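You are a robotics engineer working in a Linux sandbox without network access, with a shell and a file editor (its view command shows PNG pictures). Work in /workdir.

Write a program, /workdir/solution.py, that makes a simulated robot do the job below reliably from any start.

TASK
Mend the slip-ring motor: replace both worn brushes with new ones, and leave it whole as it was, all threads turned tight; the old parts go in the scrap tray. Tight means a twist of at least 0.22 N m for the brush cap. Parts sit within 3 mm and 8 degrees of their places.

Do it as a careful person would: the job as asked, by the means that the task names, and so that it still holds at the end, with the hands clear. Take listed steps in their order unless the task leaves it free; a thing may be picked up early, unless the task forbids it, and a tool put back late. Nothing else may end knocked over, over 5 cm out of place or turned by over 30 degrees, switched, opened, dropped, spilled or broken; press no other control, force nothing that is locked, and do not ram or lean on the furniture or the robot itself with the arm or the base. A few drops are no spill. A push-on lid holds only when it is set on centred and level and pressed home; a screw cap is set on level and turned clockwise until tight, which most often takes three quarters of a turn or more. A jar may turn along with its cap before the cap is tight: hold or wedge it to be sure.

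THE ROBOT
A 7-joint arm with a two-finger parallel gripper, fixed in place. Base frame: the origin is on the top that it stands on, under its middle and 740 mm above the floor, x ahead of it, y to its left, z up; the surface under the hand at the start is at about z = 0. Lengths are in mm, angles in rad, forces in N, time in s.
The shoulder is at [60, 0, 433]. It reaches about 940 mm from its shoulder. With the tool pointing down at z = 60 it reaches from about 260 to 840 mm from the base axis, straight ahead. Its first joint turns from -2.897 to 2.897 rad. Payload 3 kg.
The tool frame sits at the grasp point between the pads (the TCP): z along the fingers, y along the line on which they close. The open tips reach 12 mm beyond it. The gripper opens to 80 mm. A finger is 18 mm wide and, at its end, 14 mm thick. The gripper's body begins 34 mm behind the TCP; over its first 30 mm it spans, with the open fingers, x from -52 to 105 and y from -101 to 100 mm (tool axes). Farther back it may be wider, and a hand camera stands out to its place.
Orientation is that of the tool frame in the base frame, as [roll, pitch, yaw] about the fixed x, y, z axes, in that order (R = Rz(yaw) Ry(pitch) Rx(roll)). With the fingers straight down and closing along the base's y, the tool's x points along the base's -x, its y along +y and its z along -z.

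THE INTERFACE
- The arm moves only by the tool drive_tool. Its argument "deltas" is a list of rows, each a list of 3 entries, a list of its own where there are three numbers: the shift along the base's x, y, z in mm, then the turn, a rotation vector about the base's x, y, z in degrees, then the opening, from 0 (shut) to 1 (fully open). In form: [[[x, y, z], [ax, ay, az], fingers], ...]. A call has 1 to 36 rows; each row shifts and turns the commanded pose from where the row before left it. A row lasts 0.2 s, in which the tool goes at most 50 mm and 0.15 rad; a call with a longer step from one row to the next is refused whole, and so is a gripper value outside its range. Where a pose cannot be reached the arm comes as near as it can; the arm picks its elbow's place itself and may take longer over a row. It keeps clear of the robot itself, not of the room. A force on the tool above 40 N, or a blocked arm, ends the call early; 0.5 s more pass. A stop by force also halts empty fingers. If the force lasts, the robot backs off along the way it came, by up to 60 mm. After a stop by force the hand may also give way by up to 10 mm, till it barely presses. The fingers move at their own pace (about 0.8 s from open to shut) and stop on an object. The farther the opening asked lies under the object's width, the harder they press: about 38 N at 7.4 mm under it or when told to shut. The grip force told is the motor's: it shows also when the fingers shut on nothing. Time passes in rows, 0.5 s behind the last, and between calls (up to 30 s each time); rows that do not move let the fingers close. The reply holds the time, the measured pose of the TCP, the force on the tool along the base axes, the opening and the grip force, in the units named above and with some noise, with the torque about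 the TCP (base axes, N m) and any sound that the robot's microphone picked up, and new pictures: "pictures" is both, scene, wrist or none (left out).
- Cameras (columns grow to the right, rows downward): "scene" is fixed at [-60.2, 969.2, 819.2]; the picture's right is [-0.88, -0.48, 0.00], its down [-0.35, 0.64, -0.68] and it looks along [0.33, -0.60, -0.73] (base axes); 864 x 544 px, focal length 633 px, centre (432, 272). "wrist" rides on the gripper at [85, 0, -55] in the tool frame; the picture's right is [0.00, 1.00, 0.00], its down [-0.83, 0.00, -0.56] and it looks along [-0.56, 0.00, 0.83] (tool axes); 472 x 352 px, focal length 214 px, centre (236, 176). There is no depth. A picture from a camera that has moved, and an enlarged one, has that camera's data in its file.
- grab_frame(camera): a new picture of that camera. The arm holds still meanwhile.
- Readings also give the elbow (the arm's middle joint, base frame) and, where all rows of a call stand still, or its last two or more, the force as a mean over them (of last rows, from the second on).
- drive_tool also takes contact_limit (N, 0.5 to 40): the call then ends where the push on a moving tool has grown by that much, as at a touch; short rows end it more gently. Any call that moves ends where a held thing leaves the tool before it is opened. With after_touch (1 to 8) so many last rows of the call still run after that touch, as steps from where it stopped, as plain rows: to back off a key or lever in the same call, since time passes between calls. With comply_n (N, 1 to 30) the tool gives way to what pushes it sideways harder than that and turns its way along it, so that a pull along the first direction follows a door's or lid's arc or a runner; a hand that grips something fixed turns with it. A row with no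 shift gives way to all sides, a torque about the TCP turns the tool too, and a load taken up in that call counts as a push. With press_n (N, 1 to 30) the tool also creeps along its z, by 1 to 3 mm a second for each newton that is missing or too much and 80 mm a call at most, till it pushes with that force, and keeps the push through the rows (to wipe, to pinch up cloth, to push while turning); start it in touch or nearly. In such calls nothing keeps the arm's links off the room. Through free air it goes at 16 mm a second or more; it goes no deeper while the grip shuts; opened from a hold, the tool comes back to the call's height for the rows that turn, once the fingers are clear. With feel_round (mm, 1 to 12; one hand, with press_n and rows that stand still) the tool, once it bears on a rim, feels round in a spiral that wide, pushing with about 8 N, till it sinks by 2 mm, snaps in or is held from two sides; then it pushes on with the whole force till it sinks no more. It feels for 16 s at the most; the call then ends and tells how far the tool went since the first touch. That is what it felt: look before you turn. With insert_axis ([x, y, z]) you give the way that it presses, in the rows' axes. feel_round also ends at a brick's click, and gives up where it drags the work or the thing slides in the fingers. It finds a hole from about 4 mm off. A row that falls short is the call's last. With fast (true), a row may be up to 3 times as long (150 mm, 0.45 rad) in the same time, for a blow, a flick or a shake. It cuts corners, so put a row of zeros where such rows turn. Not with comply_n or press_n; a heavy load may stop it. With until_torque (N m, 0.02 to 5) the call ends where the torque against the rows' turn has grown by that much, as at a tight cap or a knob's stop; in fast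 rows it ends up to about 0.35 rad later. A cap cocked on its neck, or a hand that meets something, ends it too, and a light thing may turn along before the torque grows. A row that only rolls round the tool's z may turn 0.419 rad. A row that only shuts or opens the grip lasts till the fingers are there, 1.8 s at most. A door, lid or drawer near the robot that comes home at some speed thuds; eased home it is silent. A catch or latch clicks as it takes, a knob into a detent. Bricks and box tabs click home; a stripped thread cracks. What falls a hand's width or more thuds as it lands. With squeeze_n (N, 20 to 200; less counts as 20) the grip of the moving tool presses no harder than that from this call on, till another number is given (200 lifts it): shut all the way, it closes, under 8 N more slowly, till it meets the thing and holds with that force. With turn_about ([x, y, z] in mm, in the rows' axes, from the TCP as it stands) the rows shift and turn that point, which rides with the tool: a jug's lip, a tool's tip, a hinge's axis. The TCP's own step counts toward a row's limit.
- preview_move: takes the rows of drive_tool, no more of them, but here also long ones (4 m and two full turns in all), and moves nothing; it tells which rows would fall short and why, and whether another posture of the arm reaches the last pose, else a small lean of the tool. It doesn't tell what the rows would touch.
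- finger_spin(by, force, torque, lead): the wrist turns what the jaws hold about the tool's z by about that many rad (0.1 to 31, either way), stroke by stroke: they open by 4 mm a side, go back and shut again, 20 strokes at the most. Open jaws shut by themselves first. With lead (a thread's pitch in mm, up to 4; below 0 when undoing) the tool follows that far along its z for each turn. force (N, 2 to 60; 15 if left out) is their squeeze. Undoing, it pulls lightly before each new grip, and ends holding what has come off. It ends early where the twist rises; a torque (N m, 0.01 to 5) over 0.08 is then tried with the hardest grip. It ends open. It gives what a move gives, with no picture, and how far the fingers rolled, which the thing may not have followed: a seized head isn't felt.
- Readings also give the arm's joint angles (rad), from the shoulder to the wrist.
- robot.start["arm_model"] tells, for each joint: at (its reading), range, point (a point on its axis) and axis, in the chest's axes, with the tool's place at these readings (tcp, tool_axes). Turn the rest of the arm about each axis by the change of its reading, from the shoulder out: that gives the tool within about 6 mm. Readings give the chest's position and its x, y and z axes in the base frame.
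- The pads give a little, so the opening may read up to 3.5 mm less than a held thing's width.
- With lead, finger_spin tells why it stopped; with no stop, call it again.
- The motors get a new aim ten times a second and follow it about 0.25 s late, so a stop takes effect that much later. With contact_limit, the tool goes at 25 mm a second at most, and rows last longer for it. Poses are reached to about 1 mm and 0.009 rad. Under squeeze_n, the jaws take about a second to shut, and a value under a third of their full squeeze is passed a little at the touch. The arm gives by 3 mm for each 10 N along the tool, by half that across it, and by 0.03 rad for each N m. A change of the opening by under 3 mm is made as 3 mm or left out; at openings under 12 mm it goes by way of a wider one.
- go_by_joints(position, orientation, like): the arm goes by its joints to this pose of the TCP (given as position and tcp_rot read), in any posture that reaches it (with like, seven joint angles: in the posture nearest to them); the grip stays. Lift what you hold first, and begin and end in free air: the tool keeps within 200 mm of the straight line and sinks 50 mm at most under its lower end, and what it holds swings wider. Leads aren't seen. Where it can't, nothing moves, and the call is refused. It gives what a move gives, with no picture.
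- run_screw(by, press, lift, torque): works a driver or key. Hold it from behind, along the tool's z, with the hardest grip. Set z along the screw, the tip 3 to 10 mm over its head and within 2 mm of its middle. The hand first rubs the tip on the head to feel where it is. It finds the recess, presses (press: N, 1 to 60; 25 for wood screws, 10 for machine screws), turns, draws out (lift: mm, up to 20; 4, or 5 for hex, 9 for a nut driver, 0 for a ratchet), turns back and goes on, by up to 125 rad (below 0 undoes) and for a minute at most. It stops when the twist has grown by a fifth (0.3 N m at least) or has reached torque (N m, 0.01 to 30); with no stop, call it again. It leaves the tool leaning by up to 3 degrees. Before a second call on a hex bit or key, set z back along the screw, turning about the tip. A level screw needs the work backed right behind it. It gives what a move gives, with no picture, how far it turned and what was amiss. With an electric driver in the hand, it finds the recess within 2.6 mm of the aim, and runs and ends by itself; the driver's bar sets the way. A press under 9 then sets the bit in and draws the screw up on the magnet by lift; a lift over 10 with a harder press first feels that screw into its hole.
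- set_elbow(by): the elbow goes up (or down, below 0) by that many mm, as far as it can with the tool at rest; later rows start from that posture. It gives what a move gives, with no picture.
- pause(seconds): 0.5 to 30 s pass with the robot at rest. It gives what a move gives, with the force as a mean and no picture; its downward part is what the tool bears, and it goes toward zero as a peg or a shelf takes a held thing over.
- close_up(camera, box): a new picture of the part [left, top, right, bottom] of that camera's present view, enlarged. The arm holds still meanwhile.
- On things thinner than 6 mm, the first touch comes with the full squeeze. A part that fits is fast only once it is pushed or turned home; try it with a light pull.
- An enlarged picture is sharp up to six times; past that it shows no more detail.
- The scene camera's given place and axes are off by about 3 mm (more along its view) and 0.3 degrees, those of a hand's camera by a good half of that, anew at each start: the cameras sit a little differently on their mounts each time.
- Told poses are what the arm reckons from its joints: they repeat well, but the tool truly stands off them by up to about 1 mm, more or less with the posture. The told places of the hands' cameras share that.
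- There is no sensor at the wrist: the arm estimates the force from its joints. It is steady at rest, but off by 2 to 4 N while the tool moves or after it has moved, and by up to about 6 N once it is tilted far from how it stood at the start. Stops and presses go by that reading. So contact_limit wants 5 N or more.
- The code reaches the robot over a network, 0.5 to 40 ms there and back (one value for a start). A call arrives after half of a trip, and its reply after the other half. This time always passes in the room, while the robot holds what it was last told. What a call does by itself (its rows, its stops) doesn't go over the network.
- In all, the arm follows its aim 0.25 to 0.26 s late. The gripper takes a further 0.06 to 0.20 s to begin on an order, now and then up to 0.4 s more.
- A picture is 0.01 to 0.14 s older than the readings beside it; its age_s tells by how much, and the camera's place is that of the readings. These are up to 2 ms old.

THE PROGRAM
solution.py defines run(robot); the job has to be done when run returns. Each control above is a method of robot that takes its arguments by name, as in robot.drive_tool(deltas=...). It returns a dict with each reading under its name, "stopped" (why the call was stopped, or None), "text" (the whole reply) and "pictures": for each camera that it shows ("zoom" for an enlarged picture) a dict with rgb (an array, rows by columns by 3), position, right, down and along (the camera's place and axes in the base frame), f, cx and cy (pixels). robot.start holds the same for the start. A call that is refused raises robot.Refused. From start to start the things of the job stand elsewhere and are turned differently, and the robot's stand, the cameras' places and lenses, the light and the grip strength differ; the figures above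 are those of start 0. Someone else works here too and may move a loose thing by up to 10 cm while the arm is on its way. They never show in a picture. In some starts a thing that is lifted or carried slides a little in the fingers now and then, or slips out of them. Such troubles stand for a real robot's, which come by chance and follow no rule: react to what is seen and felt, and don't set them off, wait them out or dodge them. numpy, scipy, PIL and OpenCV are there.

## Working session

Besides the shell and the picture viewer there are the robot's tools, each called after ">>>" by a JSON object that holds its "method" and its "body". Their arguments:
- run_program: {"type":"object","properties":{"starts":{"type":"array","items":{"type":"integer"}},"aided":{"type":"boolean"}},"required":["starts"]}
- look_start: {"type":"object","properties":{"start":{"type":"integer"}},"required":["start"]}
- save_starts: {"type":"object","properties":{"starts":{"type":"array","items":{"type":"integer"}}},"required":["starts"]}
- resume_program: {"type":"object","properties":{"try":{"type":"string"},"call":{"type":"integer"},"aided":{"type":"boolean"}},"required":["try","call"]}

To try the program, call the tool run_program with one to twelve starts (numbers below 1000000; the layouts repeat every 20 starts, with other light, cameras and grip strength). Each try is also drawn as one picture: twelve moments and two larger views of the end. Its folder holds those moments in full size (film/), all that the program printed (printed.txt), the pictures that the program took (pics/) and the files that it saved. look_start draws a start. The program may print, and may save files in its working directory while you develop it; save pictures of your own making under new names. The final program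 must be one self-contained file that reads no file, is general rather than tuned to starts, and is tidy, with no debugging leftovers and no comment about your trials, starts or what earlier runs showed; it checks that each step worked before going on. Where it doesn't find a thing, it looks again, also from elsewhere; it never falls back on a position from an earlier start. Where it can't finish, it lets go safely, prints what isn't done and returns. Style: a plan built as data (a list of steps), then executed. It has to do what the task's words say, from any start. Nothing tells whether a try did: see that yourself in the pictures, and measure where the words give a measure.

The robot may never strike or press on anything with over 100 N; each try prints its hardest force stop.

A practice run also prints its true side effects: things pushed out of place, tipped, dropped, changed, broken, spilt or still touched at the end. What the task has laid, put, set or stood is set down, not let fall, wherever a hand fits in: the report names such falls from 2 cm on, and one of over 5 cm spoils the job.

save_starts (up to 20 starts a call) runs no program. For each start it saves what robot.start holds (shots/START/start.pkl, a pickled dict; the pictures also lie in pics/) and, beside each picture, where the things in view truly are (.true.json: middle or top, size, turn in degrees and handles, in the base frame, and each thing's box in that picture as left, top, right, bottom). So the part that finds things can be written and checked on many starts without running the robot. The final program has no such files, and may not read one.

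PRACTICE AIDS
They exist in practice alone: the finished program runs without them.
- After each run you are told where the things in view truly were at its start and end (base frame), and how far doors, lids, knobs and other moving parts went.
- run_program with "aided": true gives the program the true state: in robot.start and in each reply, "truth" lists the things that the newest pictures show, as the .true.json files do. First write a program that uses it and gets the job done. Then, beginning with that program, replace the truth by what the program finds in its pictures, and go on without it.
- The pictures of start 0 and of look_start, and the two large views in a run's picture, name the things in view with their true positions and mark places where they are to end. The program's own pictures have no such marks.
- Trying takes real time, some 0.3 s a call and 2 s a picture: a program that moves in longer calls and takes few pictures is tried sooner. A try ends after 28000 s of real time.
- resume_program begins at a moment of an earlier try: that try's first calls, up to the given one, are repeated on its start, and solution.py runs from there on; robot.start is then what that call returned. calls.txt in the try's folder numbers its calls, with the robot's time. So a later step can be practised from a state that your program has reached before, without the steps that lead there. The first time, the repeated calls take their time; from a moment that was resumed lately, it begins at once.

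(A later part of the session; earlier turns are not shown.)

```bash
cd /workdir; cat dev/p5_bench.py
```

```text
# ---------------------------------------------------------------- the bench and getting about on it

class Bench:
    """What is known of the things on the bench, and moves and looks that keep clear of them."""

    AXIS = np.arange(-900, 901, 10)

    def __init__(self, arm):
        self.arm = arm
        self.motor = self.leaflet = self.tray = self.cap = self.bare_around = None

    def gaps(self, points):
        """How far each point is from the bench and from each large thing on it."""
        trunk = np.hypot(*(points - self.arm.joints.points[0]).T[:2]) - TRUNK_RADIUS
        gaps = {"bench": points[:, 2], "stand": np.minimum(box_distance(points, *STAND_PLATE), trunk)}
        if self.motor:
            x, y, z = (local := self.motor.inverse()(points)).T
            drums = [cylinder_distance(np.hypot(y, z - MOTOR_AXIS_HEIGHT), x, radius, start, end)
                     for start, end, radius in MOTOR_DRUMS]
            gaps["motor"] = np.min([*drums, box_distance(local, *MOTOR_FEET)], 0)
            gaps["holder"] = cylinder_distance(np.hypot(x, y), z, CAP_RADIUS, MOTOR_AXIS_HEIGHT, CAP_SEATED_TOP)
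            gaps["wall"] = y + WALL_DISTANCE
        if self.leaflet:
            local = self.leaflet.inverse()(points)
            block = box_distance(local, (-LEAFLET_WIDTH / 2, 0, 0), (LEAFLET_WIDTH / 2, LEAFLET_DEPTH, LEAFLET_HEIGHT))
            gaps["leaflet"] = np.maximum(block, local @ unit(np.array([0, -LEAFLET_HEIGHT, LEAFLET_LEAN])))
        if self.tray:
            half = np.array(TRAY_SIZE) / 2
            gaps["tray"] = box_distance(self.tray.inverse()(points), np.r_[-half, 0], np.r_[half, TRAY_RIM])
        if self.cap is not None:
            gaps["cap"] = cylinder_distance(np.hypot(*(points - self.cap).T[:2]), points[:, 2], CAP_RADIUS, 0, CAP_HEIGHT)
        return gaps

    def distance(self, points):
        return np.min(list(self.gaps(points).values()), 0)

    def map_bare(self, views):
        """Note, for each place on the bench, how far around it the bench is bare."""
        points = grid(self.AXIS, self.AXIS, [0])
        bare = np.any([view.sample(view.mask("bench"), points) for view in views], 0)
        bare = ndimage.median_filter(bare.reshape(len(self.AXIS), -1), 3)
        self.bare_around = 10 * ndimage.distance_transform_edt(np.pad(bare, 1))[1:-1, 1:-1]

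    def room(self, points):
        cells = np.rint((np.clip(points[..., :2], self.AXIS[0], self.AXIS[-1]) - self.AXIS[0]) / 10).astype(int)
        return self.bare_around[cells[..., 0], cells[..., 1]]

    def free_place(self, taken):
        """A spot of bare bench in easy reach, as wide as the hand, near the motor and off the places taken."""
        points = grid(self.AXIS, self.AXIS, [0])
        room = np.min([self.room(points), *[np.hypot(*(points - place).T[:2]) - CAP_RADIUS for place in taken]], 0)
        reach = np.hypot(*(points - self.arm.joints.points[0]).T[:2])
        worth = np.minimum(room, 140) - 0.1 * np.linalg.norm(points - self.motor.p, axis=1)
        best = np.where((reach > 360) & (reach < 620), worth, -np.inf).argmax()
        if room[best] < 50:
            raise Trouble("there is no free place on the bench")
        return points[best]

    def check(self, pose):
        """For the tool at a pose: the room around the hand, whether it is low over clutter, and whether it is in reach."""
        hand = pose(hand_points())
        room = self.distance(hand).min()
        return room, (self.room(hand[hand[:, 2] < 45]) < 15).any(), room > 0 and self.arm.joints.reaches(pose)

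    def suits(self, pose, enough=10.0):
        room, over_clutter, in_reach = self.check(pose)
        return room > enough and in_reach and not over_clutter

    def easiest(self, poses, enough=25.0, costs=0.0):
        """Of these tool poses, one that the arm reaches and that has room for the hand, with little turning."""
        totals = np.zeros(len(poses)) + costs
        for index, pose in enumerate(poses):
            room, over_clutter, in_reach = self.check(pose)
            totals[index] += 1000 * (room < 4 or not in_reach) + 20 * over_clutter
            totals[index] += max(enough - room, 0) + abs(roll_at(pose) - self.arm.roll)
        if totals.min() >= 1000:
            raise NoWay("the hand cannot get there")
        return poses[totals.argmin()]

    def passable(self, poses):
        swept = np.vstack([pose(self.arm.body) for pose in poses])
        return self.distance(swept).min() > 15 and swept[:, 2].min() > BRUSH_TOP_IN_RACK + 15

    def leg(self, start, end):
        return [self.arm.joints.within_reach(pose) for pose in way_between(start, end, 33, self.arm.roll)[0]]

    def straighten(self):
        """Bring elbow and wrist back from where the rows let them drift, as high up as the tool's straying needs."""
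        arm, joints = self.arm, self.arm.joints
        with contextlib.suppress(NoWay):
            arm.move(*self.leg(arm.aim, arm.aim.shifted(max(TURNING_HEIGHT - arm.aim.p[2], 0) * Z)))
        angles = np.array(arm.reply["joint angles"])
        for rise in range(0, 250, 25):
            wanted = joints.posture(joints.within_reach(arm.aim.shifted(rise * Z)))
            if wanted is not None:
                roll = arm.roll + wrap(wanted[6] - arm.roll)
                wanted[6] = np.clip(roll, ROLL_MIDDLE - ROLL_REACH, ROLL_MIDDLE + ROLL_REACH)
                way = [joints.forward(angles + share * (wanted - angles))[0] for share in np.linspace(0.1, 1, 10)]
                if self.passable(way):
                    return arm.take_posture(way[-1], wanted)

    def travel(self, target):
        """Go up as far as needed, across, and down to the target."""
        arm = self.arm
        if arm.twisted:
            arm.call("set_elbow", by=200)
        if arm.twisted:
            self.straighten()
        start, long_turn = arm.aim, abs(roll_at(target) - arm.roll) > 1.8
        lowest = max(start.p[2], target.p[2], TURNING_HEIGHT * long_turn)
        for height in np.arange(lowest, max(lowest, LEAFLET_HEIGHT + 80) + 15, 15):
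            over = [Pose(at_height(pose.p, height), pose.R) for pose in (start, target)]
            across = self.leg(*over)
            if self.passable(across):
                break
        arm.move(*self.leg(start, over[0]), *across, *self.leg(over[1], target)[:-1], target, rest=1)

    def hover(self, point, headings=ALL_ROUND, back=0.0, costs=0.0):
        """Bring the tool over a point, or so far back from it that the camera looks more steeply down on it."""
        body, poses = self.arm.body, []
        for heading in headings:
            for rise in range(0, 250, 10):
                pose = self.arm.joints.within_reach(Pose(point + turn(Z * heading) @ (-back, 0, rise), hanging(heading)))
                if self.distance(pose(body)).min() > 15:
                    break
            poses.append(pose)
        self.travel(self.easiest(poses, enough=15, costs=costs + np.array([pose.p[2] / 10 for pose in poses])))

    def overlook(self, point):
        """Look out over a point from high up, with the camera on the robot's side."""
        way = unit(at_height(point, 0))
        place = way * np.clip(point @ way - 130, 340, 480) + 420 * Z
        self.arm.move(Pose(place, hanging(heading_of(-way))), rest=1)
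        return self.arm.look()

    def lookouts(self, places):
        """Views from over these places and then from round about the motor, each with its place."""
        about = [self.motor([70 + 270 * np.cos(angle), 40 + 210 * np.sin(angle), 0]) for angle in ALL_ROUND[[3, 5, 1, 7, 11, 9]]]
        for place in [*places, *about]:
            try:
                self.hover(at_height(place, 200), back=10)
            except NoWay:
                continue
            yield self.arm.look(), place

    def find_tray(self):
        for view, place in self.lookouts([self.tray.p]):
            score, tray = search(view, tray_template(), place, 240, 12)[0]
            if score > 0.85:
                self.tray = tray
                return view
        raise Trouble("the scrap tray is not found")

    def spots(self, view, part):
        """For each blob that may be such a part, the points of its ray where it may lie, close to what bears it."""
        mask = ndimage.binary_opening(view.mask(part.template[0][0]) & (view.blind == 0), np.ones((2, 2)))
        labels, count = ndimage.label(mask)
        for label in range(1, count + 1):
            pixels = np.argwhere(labels == label)[:, ::-1]
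            ray = view.on_level(pixels.mean(0), np.arange(210, 1, -2.0)[:, None])
            hit = np.argmax(self.distance(ray) < 3)
            gaps, way = self.gaps(ray[hit:hit + 1]), ray[hit] - view.eye
            area = len(pixels) * (way @ view.axes[2] / view.focal) ** 2
            in_plain_view = view.contains(pixels, 1).all() and unit(way)[2] < -0.55
            if in_plain_view and 0.25 < area / part.area < 4 and min(gaps, key=gaps.get) not in part.not_on:
                yield ray[max(hit - 28, 0):hit + 20]

    def look_from_two_sides(self, points):
        """Two enlarged pictures of these points, with nothing large in the way if that can be."""
        arm, middle, views = self.arm, points.mean(0), []
        rays = [np.linspace(middle, middle + turn(Z * heading) @ (60, 0, 140), 15)[3:] for heading in ALL_ROUND]
        costs = np.array([2.0 * max(15 - self.distance(ray).min(), 0) for ray in rays])
        for _ in range(2):
            self.hover(middle + 85 * Z, back=25, costs=costs)
            views.append(arm.look_at(points))
            costs += 60 * np.maximum(2 - np.abs(wrap(ALL_ROUND - arm.pose.heading)), 0)
        return views

    def find(self, part, places):
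        """Look for a loose part, whichever way it lies. Returns its pose and the pictures that show it."""
        tried = []
        for view, place in self.lookouts(places):
            for ray in sorted(self.spots(view, part), key=lambda ray: np.hypot(*(ray.mean(0) - place)[:2])):
                if sum(np.linalg.norm(ray[-1] - other) < 25 for other in tried) < 2:
                    tried.append(ray[-1])
                    with contextlib.suppress(NoWay):
                        views = self.look_from_two_sides(np.vstack([extent(Pose(end), 45, 0) for end in ray[[0, -1]]]))
                        score, rough = match([view, *views], part.template, ray)
                        pose, share = part.place(views, rough)
                        if score > 0.68 and share > 0.42:
                            return pose, views
        raise Trouble(f"the {part.name} is not found")

    def pick(self, part, pose, grasps, costs=0.0):
        """Grip a part by the easiest of the grasps."""
        def opening(grasp):
            x, y, _ = np.abs((grasp.inverse() @ pose)(part.outline)).T
            return min(2.5 * y[x < x.min() + 2 * FINGER_HALF_WIDTH].max() + 11, FULL_OPENING)

        blocked = np.array([self.gaps(grasp(finger_points(opening(grasp))))["motor"].min() < 0 for grasp in grasps])
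        arm, grasp = self.arm, self.easiest(grasps, costs=1000 * blocked + costs)
        way, back = grasp.R[:, 2], FINGER_TIP + 12 - (grasp.inverse() @ pose)(part.outline)[:, 2].min()
        arm.open(opening(grasp))
        self.travel(grasp.shifted(-(back + 10) * way))
        arm.move(grasp.shifted(-back * way), step=10)
        if arm.feel(back * way) and (grasp.p - arm.pose.p) @ way > 4:
            raise Trouble(f"the fingers do not pass the {part.name}")
        arm.grip(part, pose)

    def put(self, spot, axes, above=30.0):
        """Set what is held down over a spot, with the tool's axes as the easiest of these, and draw back."""
        arm, poses = self.arm, []
        for R in axes:
            load, fingers = arm.load @ R.T, finger_points(arm.gap) @ R.T
            poses.append(Pose(spot - at_height(load.mean(0), min(load[:, 2].min(), fingers[:, 2].min())), R))
        down = self.easiest(poses, enough=40)
        self.travel(down.shifted(above * Z))
        if not arm.feel(-(above + 12) * Z):
            raise Trouble(f"the {arm.held.name} does not come to rest")
        if arm.pose.p[2] > down.p[2] + 18:
            raise Trouble(f"something is in the way of the {arm.held.name}")
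        arm.open(arm.gap * 1.3 + 6)
        arm.shift(-45 * down.R[:, 2])
```

```bash
cd /workdir; cat dev/p4_arm.py
```

```text
# ---------------------------------------------------------------- the arm

def lean_and_heading(pose):
    """A hanging frame as the rotation vector that leans it from upright, and its heading before that."""
    axis = np.cross(-Z, pose.R[:, 2])
    lean = axis / (np.linalg.norm(axis) + 1e-12) * np.arctan2(np.linalg.norm(axis), -pose.R[2, 2])
    return lean, heading_of(turn(-lean) @ pose.R[:, 0])


def roll_at(pose):
    """About where the last joint stands with the tool at this pose."""
    return ROLL_MIDDLE + wrap(np.pi + heading_of(pose.p) - lean_and_heading(pose)[1] - ROLL_MIDDLE)


def way_between(start, end, step, roll):
    """Poses from start to end, a row apart at most, and where the last joint then stands if it began at roll."""
    (lean, heading), (end_lean, end_heading) = lean_and_heading(start), lean_and_heading(end)
    swing, sweep = wrap(end_heading - heading), wrap(heading_of(end.p) - heading_of(start.p))
    if abs(swing) + abs(sweep) > 0.3:
        swing += 2 * np.pi * np.round((roll + sweep - swing - ROLL_MIDDLE) / (2 * np.pi))
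    angle = abs(swing) + np.linalg.norm(end_lean - lean)
    count = int(max(np.linalg.norm(end.p - start.p) / step, angle / 0.14)) + 1
    poses = [Pose(start.p + t * (end.p - start.p), turn(lean + t * (end_lean - lean)) @ hanging(heading + t * swing))
             for t in np.arange(1, count + 1) / count]
    return poses, roll + sweep - swing


def hand_points():
    """Points on the gripper's body, the block on its back, the hand camera and the wrist."""
    across = np.linspace(-101, 101, 11)
    return np.vstack([grid([-21, 21], across, [-34, -62]), grid([-30, 30], across, [-95]),
                      grid([-52], [-16, 16], [-44, -62, -80]),
                      *[grid([x], [-16, 16], [z]) for x, z in ((55, -75), (76, -55), (96, -44), (110, -66))],
                      grid([-25, 55], [-88], [-130]),
                      *[circle(radius, z, 10)[:, :3] for radius, z in ((48, -110), (55, -145), (72, -175), (72, -210))]])


def finger_points(gap):
    offsets = gap / 2 + np.array([0, FINGER_THICKNESS])
    return np.vstack([grid([-FINGER_HALF_WIDTH, FINGER_HALF_WIDTH], np.r_[offsets, -offsets], [FINGER_TIP, -6]),
                      grid([-11, 11], [-offsets[1] - 10, offsets[1] + 10], [-22])])


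class Joints:
    """The arm's kinematics."""

    def __init__(self, start):
        model = start["arm_model"]
        chest = Pose(start["chest position"], np.transpose(start["chest axes"]))
        self.angles, self.limits = np.array(model["at"]), np.array(model["range"])
        self.points, self.axes = chest(model["point"]), np.array(model["axis"]) @ chest.R.T
        self.tool = chest @ Pose(model["tcp"], np.transpose(model["tool_axes"]))

    def forward(self, angles):
        """The tool's pose, and a point on each joint's axis and that axis."""
        link, points, axes = Pose(0 * Z), [], []
        for point, axis, rotation in zip(self.points, self.axes, turn(self.axes * (angles - self.angles)[:, None])):
            points.append(link(point))
            axes.append(link.R @ axis)
            link = link @ Pose(point - rotation @ point, rotation)
        return link @ self.tool, np.array(points), np.array(axes)

    def posture(self, target):
        """The angles that reach a pose with the elbow straight up, or None if the first six cannot or hardly can."""
        angles = np.array([heading_of(target.p - self.points[0]), 0.3, 0, 2.0, 0, 0.9, roll_at(target)])
        free = np.arange(7) != 2
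        for _ in range(30):
            tool, points, axes = self.forward(angles)
            miss = np.r_[target.p - tool.p, 300 * Rotation.from_matrix(target.R @ tool.R.T).as_rotvec()]
            if np.linalg.norm(miss) < 0.5:
                room = np.minimum(angles - self.limits[:, 0], self.limits[:, 1] - angles)
                return angles if (room[:6] > JOINT_MARGINS).all() and angles[3] > LEAST_BEND else None
            slopes = np.hstack([np.cross(axes, tool.p - points), 300 * axes])[free]
            step = np.linalg.solve(slopes @ slopes.T + 100 * np.eye(6), slopes @ miss)
            angles[free] += step / max(1, np.abs(step).max() / 0.4)
        return None

    def reaches(self, target):
        angles = self.posture(target)
        return angles is not None and abs(angles[6] - ROLL_MIDDLE) < ROLL_REACH

    def within_reach(self, target):
        """The pose, leaning to or from the robot as far as the arm needs to get there."""
        axis = np.cross(unit(at_height(target.p - self.points[0], 0)), Z)
        poses = (Pose(target.p, turn(np.radians(lean) * axis) @ target.R) for lean in sorted(range(-32, 33, 4), key=abs))
        return next((pose for pose in poses if self.posture(pose) is not None), target)


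class Arm:
    """Moves the tool, works the fingers and takes pictures."""

    def __init__(self, robot):
        self.robot, self.reply, self.joints = robot, robot.start, Joints(robot.start)
        self.aim, self.opening = self.pose, FULL_OPENING
        self.held, self.held_width, self.load = None, 0.0, NOTHING      # a part, and its outline in tool axes
        self.left = collections.defaultdict(list)       # where each kind of part has left the fingers, latest first
        along = unit(np.subtract(CAMERA_AIM, CAMERA_PLACE))
        self.mount = Pose(CAMERA_PLACE, np.array([Y, np.cross(along, Y), along]).T)

    @property
    def pose(self):
        return Pose(self.reply["position"], Rotation.from_euler("xyz", self.reply["tcp_rot"]).as_matrix())

    @property
    def gap(self):
        return self.reply["finger_gap"]

    @property
    def roll(self):
        """What roll_at tells of the present pose, in the winding that the last joint is really in."""
        joint = self.reply["joint angles"][6]
        return joint + wrap(roll_at(self.pose) - joint)

    @property
    def body(self):
        """Points on the hand and on what it holds, in tool axes."""
        return np.vstack([hand_points(), finger_points(self.gap), self.load])

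    @property
    def twisted(self):
        """Whether elbow or wrist has drifted far from the usual posture for this pose."""
        usual = self.joints.posture(self.aim)
        drift = np.abs(np.subtract(self.reply["joint angles"], 0 if usual is None else usual))
        return drift[2] > ELBOW_DRIFT or drift[4] > WRIST_DRIFT

    def call(self, control, **arguments):
        """Use a control and tell why it stopped, if it did."""
        reply = getattr(self.robot, control)(**arguments)
        self.reply = {**self.reply, **reply}
        return reply["stopped"] or ""

    def move(self, *targets, step=40.0, rest=0, **options):
        """Go through the targets. Returns whether a touch ended the move."""
        here, roll, rows = self.aim, self.roll, []
        for target in targets:
            poses, roll = way_between(here, target, step, roll)
            for pose in poses:
                rotation = Rotation.from_matrix(pose.R @ here.R.T).as_rotvec(degrees=True)
                rows.append([(pose.p - here.p).tolist(), rotation.tolist(), self.opening / FULL_OPENING])
                here = pose
        rows += [[[0, 0, 0], [0, 0, 0], self.opening / FULL_OPENING]] * rest
        for first in range(0, len(rows), 36):
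            stopped = self.call("drive_tool", deltas=rows[first:first + 36], **options)
            way = unit(here.p - self.aim.p + 1e-9)
            self.aim = self.pose if stopped else here
            if self.held and ("left the tool" in stopped or abs(self.gap - self.held_width) > 5):
                self.part_with_load()
                raise Trouble("the part slipped out of the fingers")
            if "as much as was asked" in stopped:
                self.aim = here.shifted(way * ((self.pose.p - here.p) @ way))
                return True
            if stopped and "feel_round" not in options:
                raise Trouble(stopped)
        if np.linalg.norm(self.pose.p - self.aim.p) > 8:
            self.aim = self.pose
            raise NoWay("the arm does not reach its aim")
        if targets and not options:
            self.aim = blend(here, self.pose, 0.3)      # the arm's own aim is not told and drifts from the one kept here
        return False

    def shift(self, by, step=15.0, **options):
        return self.move(self.aim.shifted(by), step=step, **options)

    def feel(self, by, force=6.0):
        """Shift slowly so far or till a touch. Returns whether it was a touch."""
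        return self.shift(by, step=3.0, contact_limit=force)

    def take_posture(self, pose, angles):
        with contextlib.suppress(self.robot.Refused):
            self.call("go_by_joints", position=pose.p.tolist(), like=angles.tolist(),
                      orientation=Rotation.from_matrix(pose.R).as_euler("xyz").tolist())
        self.aim = self.pose

    def spin(self, by, **options):
        """Turn what lies between the fingers until the wrist stops by itself. Returns why, and how far it rolled."""
        rolled, stopped = 0.0, ""
        while not stopped and abs(by - rolled) > 0.5:
            stopped = self.call("finger_spin", by=by - rolled, lead=np.sign(by) * THREAD_PITCH, **options)
            rolled += np.sign(by) * max(abs(self.reply["fingers rolled"]), 0.5)
        self.aim = self.pose
        if "still held" not in stopped:
            self.opening = self.gap
            self.part_with_load()
        return stopped, abs(rolled)

    def part_with_load(self):
        if self.held:
            self.left[self.held].insert(0, self.pose(self.load.mean(0)))
        self.held, self.load = None, NOTHING

    def open(self, gap):
        self.opening = min(gap, FULL_OPENING)
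        self.part_with_load()
        self.move(rest=3)

    def grip(self, part, pose, force=40.0):
        """Shut the fingers on a part that lies at this pose."""
        load = (self.pose.inverse() @ pose)(part.outline)
        self.opening = 0.0
        try:
            self.move(rest=3, squeeze_n=force)
        except Trouble:     # the first finger to touch a fixed part can halt them both
            self.move(rest=3)
        if not 0.6 * np.ptp(part.outline, axis=0).min() < self.gap < np.ptp(load[:, 1]) + 8:
            raise Trouble(f"the fingers missed the {part.name}")
        self.held, self.held_width, self.load = part, self.gap, load

    def view(self, picture, camera):
        if camera == "scene":
            return View(picture, camera_pose(picture))
        view, half = View(picture, self.pose @ self.mount), self.gap / 2
        for side in (-1, 1):
            view.cover(self.pose(np.vstack([grid([-11, 11], side * (half + np.array([-1, 16])), [14, -8]),
                                            grid([-18, 18], side * (half + np.array([10, 36])), [-34])])))
        if self.held:
            view.cover(self.pose(1.2 * self.load))
        return view

    def look(self, camera="wrist"):
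        self.call("grab_frame", camera=camera)
        return self.view(self.reply["pictures"][camera], camera)

    def look_at(self, points, margin=8):
        """An enlarged picture by the hand camera that takes in these points."""
        whole = self.view(self.robot.start["pictures"]["wrist"], "wrist")
        pixels = np.clip(whole.project(points), 0, whole.size)
        size = whole.size * np.clip(((np.ptp(pixels, axis=0) + 2 * margin) / whole.size).max(), 1 / 6, 1)
        corner = np.clip((pixels.min(0) + pixels.max(0) - size) / 2, 0, whole.size - size)
        self.call("close_up", camera="wrist", box=np.rint(np.r_[corner, corner + size]).astype(int).tolist())
        return self.view(self.reply["pictures"]["zoom"], "wrist")

    def calibrate(self):
        """Shift the hand camera's place till the fingers show where they are."""
        shape = finger_shape(self.gap)
        points = shape(None)[:, :3]
        for reach in (5.0, 1.0, 1.0):
            tool = self.pose
            if reach > 1:
                views = [self.view(self.robot.start["pictures"]["wrist"], "wrist")]
            else:
                views = [self.look_at(tool(points[side * points[:, 1] > 0]), 20) for side in (-1, 1)]
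            fingers, share = fit_edges(views, shape, tool, shifts(*(reach * tool.R.T)))
            self.mount = self.mount.shifted(-tool.inverse()(fingers.p))
            if reach == 1 and share > 0.7:
                return
        raise Trouble("the fingers are not seen clearly")
```

```bash
cd /workdir; cat dev/p2_vision.py dev/p3_find.py
```

```text
# ---------------------------------------------------------------- pictures

BENCH_RED, BENCH_BLUE = -0.52, -0.19
COLOURS = {
    "bench": lambda red, blue, level: (red < -0.3) & (red + blue < -0.45),
    "motor": lambda red, blue, level: (red + blue > -0.42) & (blue - red > 0.16) & (red < -0.08),
    "tray": lambda red, blue, level: (red > 0.65) & (blue > -0.45),
    "brass": lambda red, blue, level: (red > -0.2) & (red < 0.45) & (blue < -0.6),
    "rust": lambda red, blue, level: (red > 0.05) & (red < 0.5) & (blue < -0.12) & (blue > -0.55),
    "white": lambda red, blue, level: (np.hypot(red, blue) < 0.19) & (level > 1.45),
    "carbon": lambda red, blue, level: (np.hypot(red + 0.04, blue) < 0.17) & (level < 1.25),
    "black": lambda red, blue, level: (np.hypot(red + 0.04, blue) < 0.17) & (level < 0.9),
}


def log_ratios(rgb):
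    """Brightness, and the logarithms of red and of blue over green."""
    smooth = cv2.GaussianBlur(rgb.astype(np.float32), (0, 0), 0.8) + 4
    return smooth.mean(2), np.log(smooth[..., 0] / smooth[..., 1]), np.log(smooth[..., 2] / smooth[..., 1])


def camera_pose(picture):
    axes = np.array([picture["right"], picture["down"], picture["along"]], float)
    return Pose(picture["position"], Rotation.from_matrix(axes.T).as_matrix())


class View:
    """A picture with its camera. Colours and brightness are measured against those of the green bench."""

    def __init__(self, picture, camera):
        self.rgb = picture["rgb"].astype(np.float32)
        self.eye, self.axes = camera.p, camera.R.T
        self.focal = picture["f"]
        self.centre = np.array([picture["cx"], picture["cy"]]) - 0.5
        self.size = np.array(self.rgb.shape[1::-1])
        self.blind = np.zeros(self.rgb.shape[:2], np.uint8)
        self.level, self.red, self.blue = log_ratios(self.rgb)
        bench = self.mask("bench")
        if bench.mean() > 0.03:
            self.red += BENCH_RED - np.median(self.red[bench])
            self.blue += BENCH_BLUE - np.median(self.blue[bench])
        self.level /= np.median(self.level[bench] if bench.mean() > 0.03 else self.level)

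    def cover(self, points):
        """Disregard what shows within the outline of these points."""
        cv2.fillConvexPoly(self.blind, cv2.convexHull(np.rint(self.project(points)).astype(np.int32)), 1)

    def project(self, points):
        local = (np.asarray(points, float) - self.eye) @ self.axes.T
        return self.centre + self.focal * local[..., :2] / np.maximum(local[..., 2:], 1e-3)

    def on_level(self, pixels, z):
        """Where the rays through these pixels meet the height z."""
        rays = (np.asarray(pixels, float) - self.centre) / self.focal @ self.axes[:2] + self.axes[2]
        return self.eye + rays * (z - self.eye[2]) / np.minimum(rays[..., 2:], -1e-3)

    def contains(self, pixels, margin=0):
        return ((pixels >= margin) & (pixels <= self.size - 1 - margin)).all(-1)

    def sample(self, image, points, outside=0.0):
        """The image's values where these points show."""
        pixels = self.project(points)
        column, row = np.moveaxis(np.rint(np.clip(pixels, 0, self.size - 1)).astype(int), -1, 0)
        return np.where(self.contains(pixels) & (self.blind[row, column] == 0), image[row, column], outside)

    def mask(self, colour):
        """Where a colour of the table shows; "a|b" is either, "not a" the rest."""
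        if colour.startswith("not "):
            return ~self.mask(colour[4:])
        return np.any([COLOURS[name](self.red, self.blue, self.level) for name in colour.split("|")], 0)


# ---------------------------------------------------------------- edge fitting
# A shape maps the eye's place in a thing's frame to its visible edges: rows of point and tangent.

def line(start, end, count):
    start, end = np.array(start, float), np.array(end, float)
    along = (np.arange(count)[:, None] + 0.5) / count
    return np.hstack([start + along * (end - start), np.tile(unit(end - start), (count, 1))])


def circle(radius, z, count=72):
    a = np.arange(count) * 2 * np.pi / count
    c, s, zero = np.cos(a), np.sin(a), np.zeros(count)
    return np.stack([radius * c, radius * s, zero + z, -s, c, zero], 1)


def unhidden(edges, eye, boxes):
    """The edges that none of the boxes (low corner, high corner) hides."""
    points = edges[:, :3]
    ray = unit(eye - points) + 1e-9
    seen = np.ones(len(edges), bool)
    for low, high in boxes:
        a, b = (np.asarray(low) - points) / ray, (np.asarray(high) - points) / ray
        seen &= np.maximum(a, b).min(1) < np.maximum(np.minimum(a, b).max(1), 0) + 0.05
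    return edges[seen]


def box_edges(low, high, spacing=1.2):
    edges = []
    for axis in range(3):
        for corner in itertools.product(*[(low[i],) if i == axis else (low[i], high[i]) for i in range(3)]):
            start, way = np.array(corner, float), np.eye(3)[axis]
            length = high[axis] - low[axis]
            edges.append(line(start + way, start + way * (length - 1), min(12, int(length / spacing))))
    return np.vstack(edges)


def finger_shape(gap):
    def shape(eye):
        edges = []
        for side in (-1, 1):
            front, top = side * (gap / 2 + PAD_SEAM_FRONT), side * (gap / 2 + PAD_SEAM_TOP)
            edges += [line((PAD_FRONT, front, PAD_TOP + 2), (PAD_FRONT, front, 8), 16),
                      line((PAD_FRONT - 2, top, PAD_TOP), (2 - PAD_FRONT, top, PAD_TOP), 16)]
        return np.vstack(edges)
    return shape


def cap_shape(eye):
    """The cap's outline. Its frame lies in the middle of its top, with z towards the open end."""
    reach = np.hypot(eye[0], eye[1])
    edges = []
    for z, end_seen in ((CAP_CHAMFER, eye[2] < 0), (CAP_HEIGHT, eye[2] > CAP_HEIGHT)):
        rim = circle(CAP_RADIUS, z)
        edges.append(rim[(rim[:, :2] @ eye[:2] > CAP_RADIUS ** 2) != end_seen])
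    if reach > CAP_RADIUS:
        for angle in heading_of(eye) + np.arccos(CAP_RADIUS / reach) * np.array([-1, 1]):
            foot = CAP_RADIUS * np.array([np.cos(angle), np.sin(angle), 0])
            edges.append(line(foot + 2 * Z, foot + (CAP_HEIGHT - 2) * Z, 8))
    return np.vstack(edges)


def holder_shape(eye):
    """The holder's rim and the chamfers of its slots. Its frame lies in the middle of its top."""
    rim = circle(HOLDER_RADIUS, 0)
    edges = [rim[rim[:, :2] @ unit(eye)[:2] < HOLDER_RADIUS / 5]]
    for side, (out, z) in itertools.product((-1, 1), ((0, -SLOT_CHAMFER), (SLOT_CHAMFER, 0))):
        y = side * (SLOT_WIDTH / 2 + out)
        edges.append(line((-18, y, z), (18, y, z), 16))
        for slot in SLOTS:
            x = slot + side * (SLOT_THICKNESS / 2 + out)
            if out or side * (x - eye[0]) > -0.5 * eye[2]:
                edges.append(line((x, -7, z), (x, 7, z), 8))
    return np.vstack(edges)


def brush_shape(carbon_length, hidden_by=()):
    """A brush's head and carbon. Its frame lies in the middle of the head's top, with z towards the carbon."""
    half = np.array([BRUSH_THICKNESS, BRUSH_WIDTH]) / 2
    boxes = [(np.r_[-half, BEVEL], np.r_[half, HEAD_HEIGHT]),
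             (np.r_[CARBON_PLAY - half, BRUSH_LENGTH - carbon_length], np.r_[half - CARBON_PLAY, BRUSH_LENGTH - 2 * BEVEL])]
    edges = np.vstack([box_edges(*box) for box in boxes])
    spring = ((-4, -4, HEAD_HEIGHT), (4, 4, BRUSH_LENGTH - carbon_length))
    return lambda eye: unhidden(edges, eye, [*boxes, spring, *hidden_by])


def contrast(view, pixels, normals, reach):
    """How sharply the colour changes at each half pixel across each edge point, on a scale from 0 to 1."""
    steps = np.arange(-reach - 0.5, reach + 0.6, 0.5)
    image = cv2.GaussianBlur(view.rgb, (0, 0), 1.0)
    across = pixels[:, None] + steps[:, None] * normals[:, None]
    tangents = normals[:, None, ::-1] * [1, -1]
    colours = np.mean([cv2.remap(image, (across + k * tangents).astype(np.float32), None, cv2.INTER_LINEAR,
                                 borderMode=cv2.BORDER_REPLICATE) for k in (-2, 0, 2)], 0)
    change = colours[:, 2:] - colours[:, :-2]
    grey = change.mean(2, keepdims=True)
    strength = np.linalg.norm(grey + 2 * (change - grey), axis=2)
    level = ndimage.uniform_filter1d(colours.mean(2), 41, axis=1, mode="nearest")[:, 1:-1]
    strength /= level + 20
    return strength / (strength + 0.08)


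def fit_edges(views, shape, pose, moves):
    """Shift and turn the pose within the moves (rows of shift and rotation vector) till its edges match.

    Returns the pose and the share of the edge points that lie on an edge of the pictures.
    """
    moves = np.array(moves, float)
    random = np.random.default_rng(0)
    share = 0.0
    for spread in (1.0, 0.5, 0.2, 0, 0, 0):
        seen = []
        for view in views:
            edges = shape(pose.inverse()(view.eye))
            points, tangents = pose(edges[:, :3]), edges[:, 3:] @ pose.R.T
            inside = view.contains(view.project(points), 4)
            points, tangents = points[inside], tangents[inside]
            pixels = view.project(points)
            normals = unit(view.project(points + 0.1 * tangents) - pixels)[:, ::-1] * [1, -1]
            flow = moves[:, None, :3] + np.cross(moves[:, None, 3:], points - pose.p)
            slopes = ((view.project(points + 0.01 * flow) - pixels) * normals).sum(2).T * 100
            if len(points):
                seen.append((view, pixels, normals, slopes))
        if not seen:
            return pose, 0.0
        slopes = np.vstack([item[3] for item in seen])
        reach = int(np.clip(spread * np.abs(slopes).sum(1).max(), 3, 120))
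        profiles = np.vstack([contrast(*item[:3], reach) for item in seen])
        rows = np.arange(len(slopes))
        if spread:
            blur = max(1.0, spread * np.linalg.norm(slopes, axis=1).mean() / 6)
            profiles = ndimage.gaussian_filter1d(profiles, blur, axis=1)
            step = np.zeros(len(moves))
            for scale, count in ((1, 8000), (0.3, 1500), (0.1, 500)):
                trials = np.clip(step + scale * spread * random.uniform(-1, 1, (count, len(moves))), -spread, spread)
                index = np.clip(np.rint(2 * (trials @ slopes.T + reach)).astype(int), 0, 4 * reach)
                step = trials[profiles[rows, index].mean(1).argmax()]
        else:
            peak = profiles[:, 1:-1].argmax(1) + 1
            before, best, after = (profiles[rows, peak + k] for k in (-1, 0, 1))
            sharp = (best >= np.maximum(before, after)) & (best > 0.25)
            offset = (peak + np.clip(0.5 * (before - after) / (before - 2 * best + after - 1e-9), -1, 1)) / 2 - reach
            step = np.zeros(len(moves))
            for _ in range(5):
                weight = sharp * best / (1 + (offset - slopes @ step) ** 2)
                step = np.linalg.solve(slopes.T * weight @ slopes + 20 * np.eye(len(moves)), slopes.T * weight @ offset)
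            share = np.mean(sharp & (np.abs(offset - slopes @ step) < 2))
        move = step @ moves
        pose = Pose(pose.p + move[:3], turn(move[3:]) @ pose.R)
    return pose, share


def shifts(*vectors):
    return [np.r_[v, 0, 0, 0] for v in vectors]


def turns(*vectors):
    return [np.r_[0, 0, 0, v] for v in vectors]


def upright(reach, height=0.0, heading=0.0):
    """The moves of a thing that stays upright."""
    return shifts(reach * X, reach * Y, height * Z) + turns(heading * Z)


# ---------------------------------------------------------------- rough search by colour
# A template lists colours, each with the points of the thing's frame that should show it and the share of
# them that is enough.

def outline(low, high, z, spacing):
    points = grid(*[np.linspace(a, b, int((b - a) / spacing) + 2) for a, b in zip(low, high)], [z])
    return points[(np.isclose(points[:, :2], low) | np.isclose(points[:, :2], high)).any(1)]


def motor_template():
    shell = [(x, (radius - 3) * np.cos(a), MOTOR_AXIS_HEIGHT + (radius - 3) * np.sin(a))
             for start, end, radius in MOTOR_DRUMS[:2] for x in np.linspace(start + 12, end - 16, 4)
             for a in np.radians([0, 45, 90, 135, 180, 225, 315]) if abs(x) > 30 or np.sin(a) < 0.5]
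    shell += list(grid(np.linspace(MOTOR_FEET[0][0] + 5, MOTOR_FEET[1][0] - 5, 4), [-72, 72], [6]))
    cap = np.vstack([circle(CAP_RADIUS - 3, CAP_SEATED_TOP - depth, 8)[:, :3] for depth in (2, 28)])
    return [("motor", np.array(shell), 1), ("black", cap, 1), ("bench", outline((-100, -120), (250, 120), 0, 40), 0.45)]


def leaflet_template():
    """The leaflet's frame lies in the middle of its front edge, with y towards its back."""
    slope = np.hypot(LEAFLET_LEAN, LEAFLET_HEIGHT)
    face = np.array([X, [0, LEAFLET_LEAN / slope, LEAFLET_HEIGHT / slope], 0 * Z])
    inner, outer = (outline((-LEAFLET_WIDTH / 2 - margin, -margin), (LEAFLET_WIDTH / 2 + margin, slope + margin), 0, 35)
                    for margin in (-7, 9))
    middle = grid(np.linspace(-0.4, 0.4, 9) * LEAFLET_WIDTH, np.linspace(0.1, 0.7, 6) * slope, [0])
    return [("white", inner @ face, 1), ("bench", outer[outer[:, 1] < 0.6 * slope] @ face, 1),
            ("motor|black", middle @ face, 0.15), ("white", middle @ face, 0.4)]


def tray_template():
    half = np.array(TRAY_SIZE) / 2
    rims = [outline(margin - half, half - margin, z, 15) for z, margin in ((TRAY_RIM - 1, 2), (2, 5))]
    return [("tray", np.vstack(rims), 1)]


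def rack_template():
    head = grid([-3.5, 0, 3.5], [-6.5, 0, 6.5], BRUSH_TOP_IN_RACK - np.array([1, 8]))
    return [("brass", head, 1), ("not brass", circle(22, BRUSH_TOP_IN_RACK, 12)[:, :3], 0.7)]


def cap_template():
    solid = [circle(radius, z, 12)[:, :3] for radius in (12, CAP_RADIUS - 2) for z in (1, CAP_HEIGHT - 1)]
    return [("black", np.vstack(solid), 0.9), ("not black", circle(CAP_RADIUS + 7, CAP_HEIGHT / 2, 24)[:, :3], 1)]


def brush_template(head_colour, carbon_length):
    head = grid([-4, 0, 4], [-7, 0, 7], [1, HEAD_HEIGHT - 1])
    carbon = grid([-3.8, 3.8], [-6.8, 0, 6.8], BRUSH_LENGTH - np.linspace(1, carbon_length - 1, 4))
    return [(head_colour, head, 1), ("carbon|" + head_colour, carbon, 1), ("carbon", carbon, 0.4)]


def search(view, template, around, reach, step, count=1):
    """The best places of a template within reach of a point: a list of score (0 to 1) and pose."""
    images = [view.mask(colour).astype(np.float32) for colour, _, _ in template]

    def scores(trials):
        cos, sin = np.cos(trials[:, 2:]), np.sin(trials[:, 2:])
        total = 1.0
        for image, (_, points, enough) in zip(images, template):
            x, y, z = points.T
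            placed = np.stack([trials[:, :1] + cos * x - sin * y, trials[:, 1:2] + sin * x + cos * y, 0 * cos + z], -1)
            total = total * np.minimum(view.sample(image, placed, 0.3 * enough).mean(1) / enough, 1)
        return total ** (1 / len(images))

    steps = np.array([step, step, np.pi / 8])
    offsets = np.arange(-reach, reach + 1, step)
    places = grid(offsets + around[0], offsets + around[1], [0])
    places = places[view.sample(ndimage.maximum_filter(images[0], 61), places + Z * template[0][1][:, 2].mean()) > 0]
    if not len(places):
        return [(0.0, on_bench(around, 0))]
    trials = (places[:, None] + grid([0], [0], np.arange(-np.pi, np.pi, steps[2]))).reshape(-1, 3)
    rough = np.concatenate([scores(part) for part in np.array_split(trials, len(trials) // 5000 + 1)])
    nearby = grid(*[np.linspace(-1, 1, 7)] * 3) * steps
    found = []
    for _ in range(12 * count):
        best = trials[rough.argmax()]
        rough[(np.abs(trials - best) < 2.1 * steps).all(1)] = 0
        for scale in (1, 0.6, 0.3, 0.15):
            fine = scores(best + scale * nearby)
            best = best + scale * nearby[fine > fine.max() - 0.005].mean(0)
        found.append((fine.max(), on_bench(best, best[2])))
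    distinct = []
    for score, pose in sorted(found, key=lambda item: -item[0]):
        if all(np.linalg.norm(pose.p - other.p) > 4 * step for _, other in distinct):
            distinct.append((score, pose))
    return distinct[:count]


def agreement(views, template):
    """A function that tells how well the colours suit a template, from 0 to 1, for many origins and axes at once."""
    masks = [[view.mask(colour) for view in views] for colour, _, _ in template]

    def scores(origins, axes):
        total = 1.0
        for images, (_, points, enough) in zip(masks, template):
            placed = origins[..., None, :] + points @ np.swapaxes(axes, -1, -2)
            shown = np.mean([view.sample(image, placed, 0.3) for view, image in zip(views, images)], 0)
            total = total * np.clip((shown * (placed[..., 2] > -1.5)).mean(-1) / enough, 0.02, 1)
        return total ** (1 / len(template))
    return scores


def match(views, template, ray):
    """The pose in space that suits a template best, with its first colour near a point of the ray: score and pose."""
    random, count, suits = np.random.default_rng(0), 5000, agreement(views, template)
    colour, middle = template[0][0], template[0][1].mean(0)
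    starts = random.choice(ray, count) + random.normal(0, 2.5, (count, 3))
    core = starts[:, None] + grid(*[[-3, 0, 3]] * 3)
    inside = np.mean([view.sample(view.mask(colour), core, 0.3) for view in views], (0, 2))

    def climb():
        places = random.choice(starts[inside >= 0.8 * inside.max()], count)
        axes = Rotation.from_quat(random.normal(size=(count, 4))).as_matrix()
        for spread in 0.8 ** np.arange(10):
            places = places + spread * random.normal(0, 2, (count, 3))
            axes = turn(spread * random.normal(0, 0.25, (count, 3))) @ axes
            scores = suits(places - axes @ middle, axes)
            best = np.argsort(-scores)[np.arange(count) % 120]
            places, axes = places[best], axes[best]
        return scores.max(), Pose(places[0] - axes[0] @ middle, axes[0])

    return max((climb() for _ in range(2)), key=lambda found: found[0])


# ---------------------------------------------------------------- the loose parts

def extent(pose, radius, *heights):
    return pose(np.vstack([circle(radius, z, 16)[:, :3] for z in heights]))


def cap_rests(_):
    return [hanging(0)] + [hanging(heading, np.pi / 2) for heading in ALL_ROUND[:6]]


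def brush_rests(axes):
    lying = hanging(heading_of(axes[:, 2]), np.pi / 2)
    return [hanging(heading) for heading in np.arange(4) * np.pi / 4] + [lying, lying @ turn(np.pi / 2 * Z)]


class Part:
    """A kind of loose part: how it looks, the ways it rests on a level top, and the things on which it is not sought."""

    def __init__(self, name, template, area, shape, outline, rests, not_on=()):
        self.name, self.template, self.area, self.shape = name, template, area, shape
        self.outline, self.rests, self.not_on = outline, rests, ("stand", "wall", "leaflet", *not_on)

    def place(self, views, rough):
        """The pose whose edges fit best, at rest or else leaning, and the share of the edges that fit."""
        pivot = self.template[0][1].mean(0)

        def fit(axes, moves, favour):
            pose, share = fit_edges(views, lambda eye: self.shape(eye + pivot) - np.r_[pivot, 0 * Z], Pose(rough(pivot), axes), moves)
            return pose @ Pose(-pivot), share + favour

        reach = np.ptp(self.outline[:, 0]) / 10 + 2
        fits = [fit(axes, upright(reach, 1.8 * reach, 0.4), 0) for axes in self.rests(rough.R)]
        fits += [fit(rough.R @ turn(roll * Z), shifts(*(0.7 * reach * np.eye(3))) + turns(*(0.2 * np.eye(3))), -0.1)
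                 for roll in (0, np.pi / 2)]
        suits = agreement(views, self.template)
        return max(fits, key=lambda found: found[1] + suits(found[0].p, found[0].R))


BRUSH_OUTLINE = grid([-1, 1], [-1, 1], np.linspace(0, 2, 5)) * (BRUSH_THICKNESS, BRUSH_WIDTH, BRUSH_LENGTH) / 2
CAP = Part("cap", cap_template(), 2400, cap_shape, extent(Pose(0 * Z), CAP_RADIUS, 0, CAP_HEIGHT), cap_rests)
NEW_BRUSH = Part("new brush", brush_template("brass", NEW_CARBON), 220, brush_shape(NEW_CARBON),
                 BRUSH_OUTLINE, brush_rests, ["holder"])
WORN_BRUSH = Part("worn brush", brush_template("rust", WORN_CARBON), 220, brush_shape(WORN_CARBON),
                  BRUSH_OUTLINE, brush_rests, ["holder", "tray"])
```

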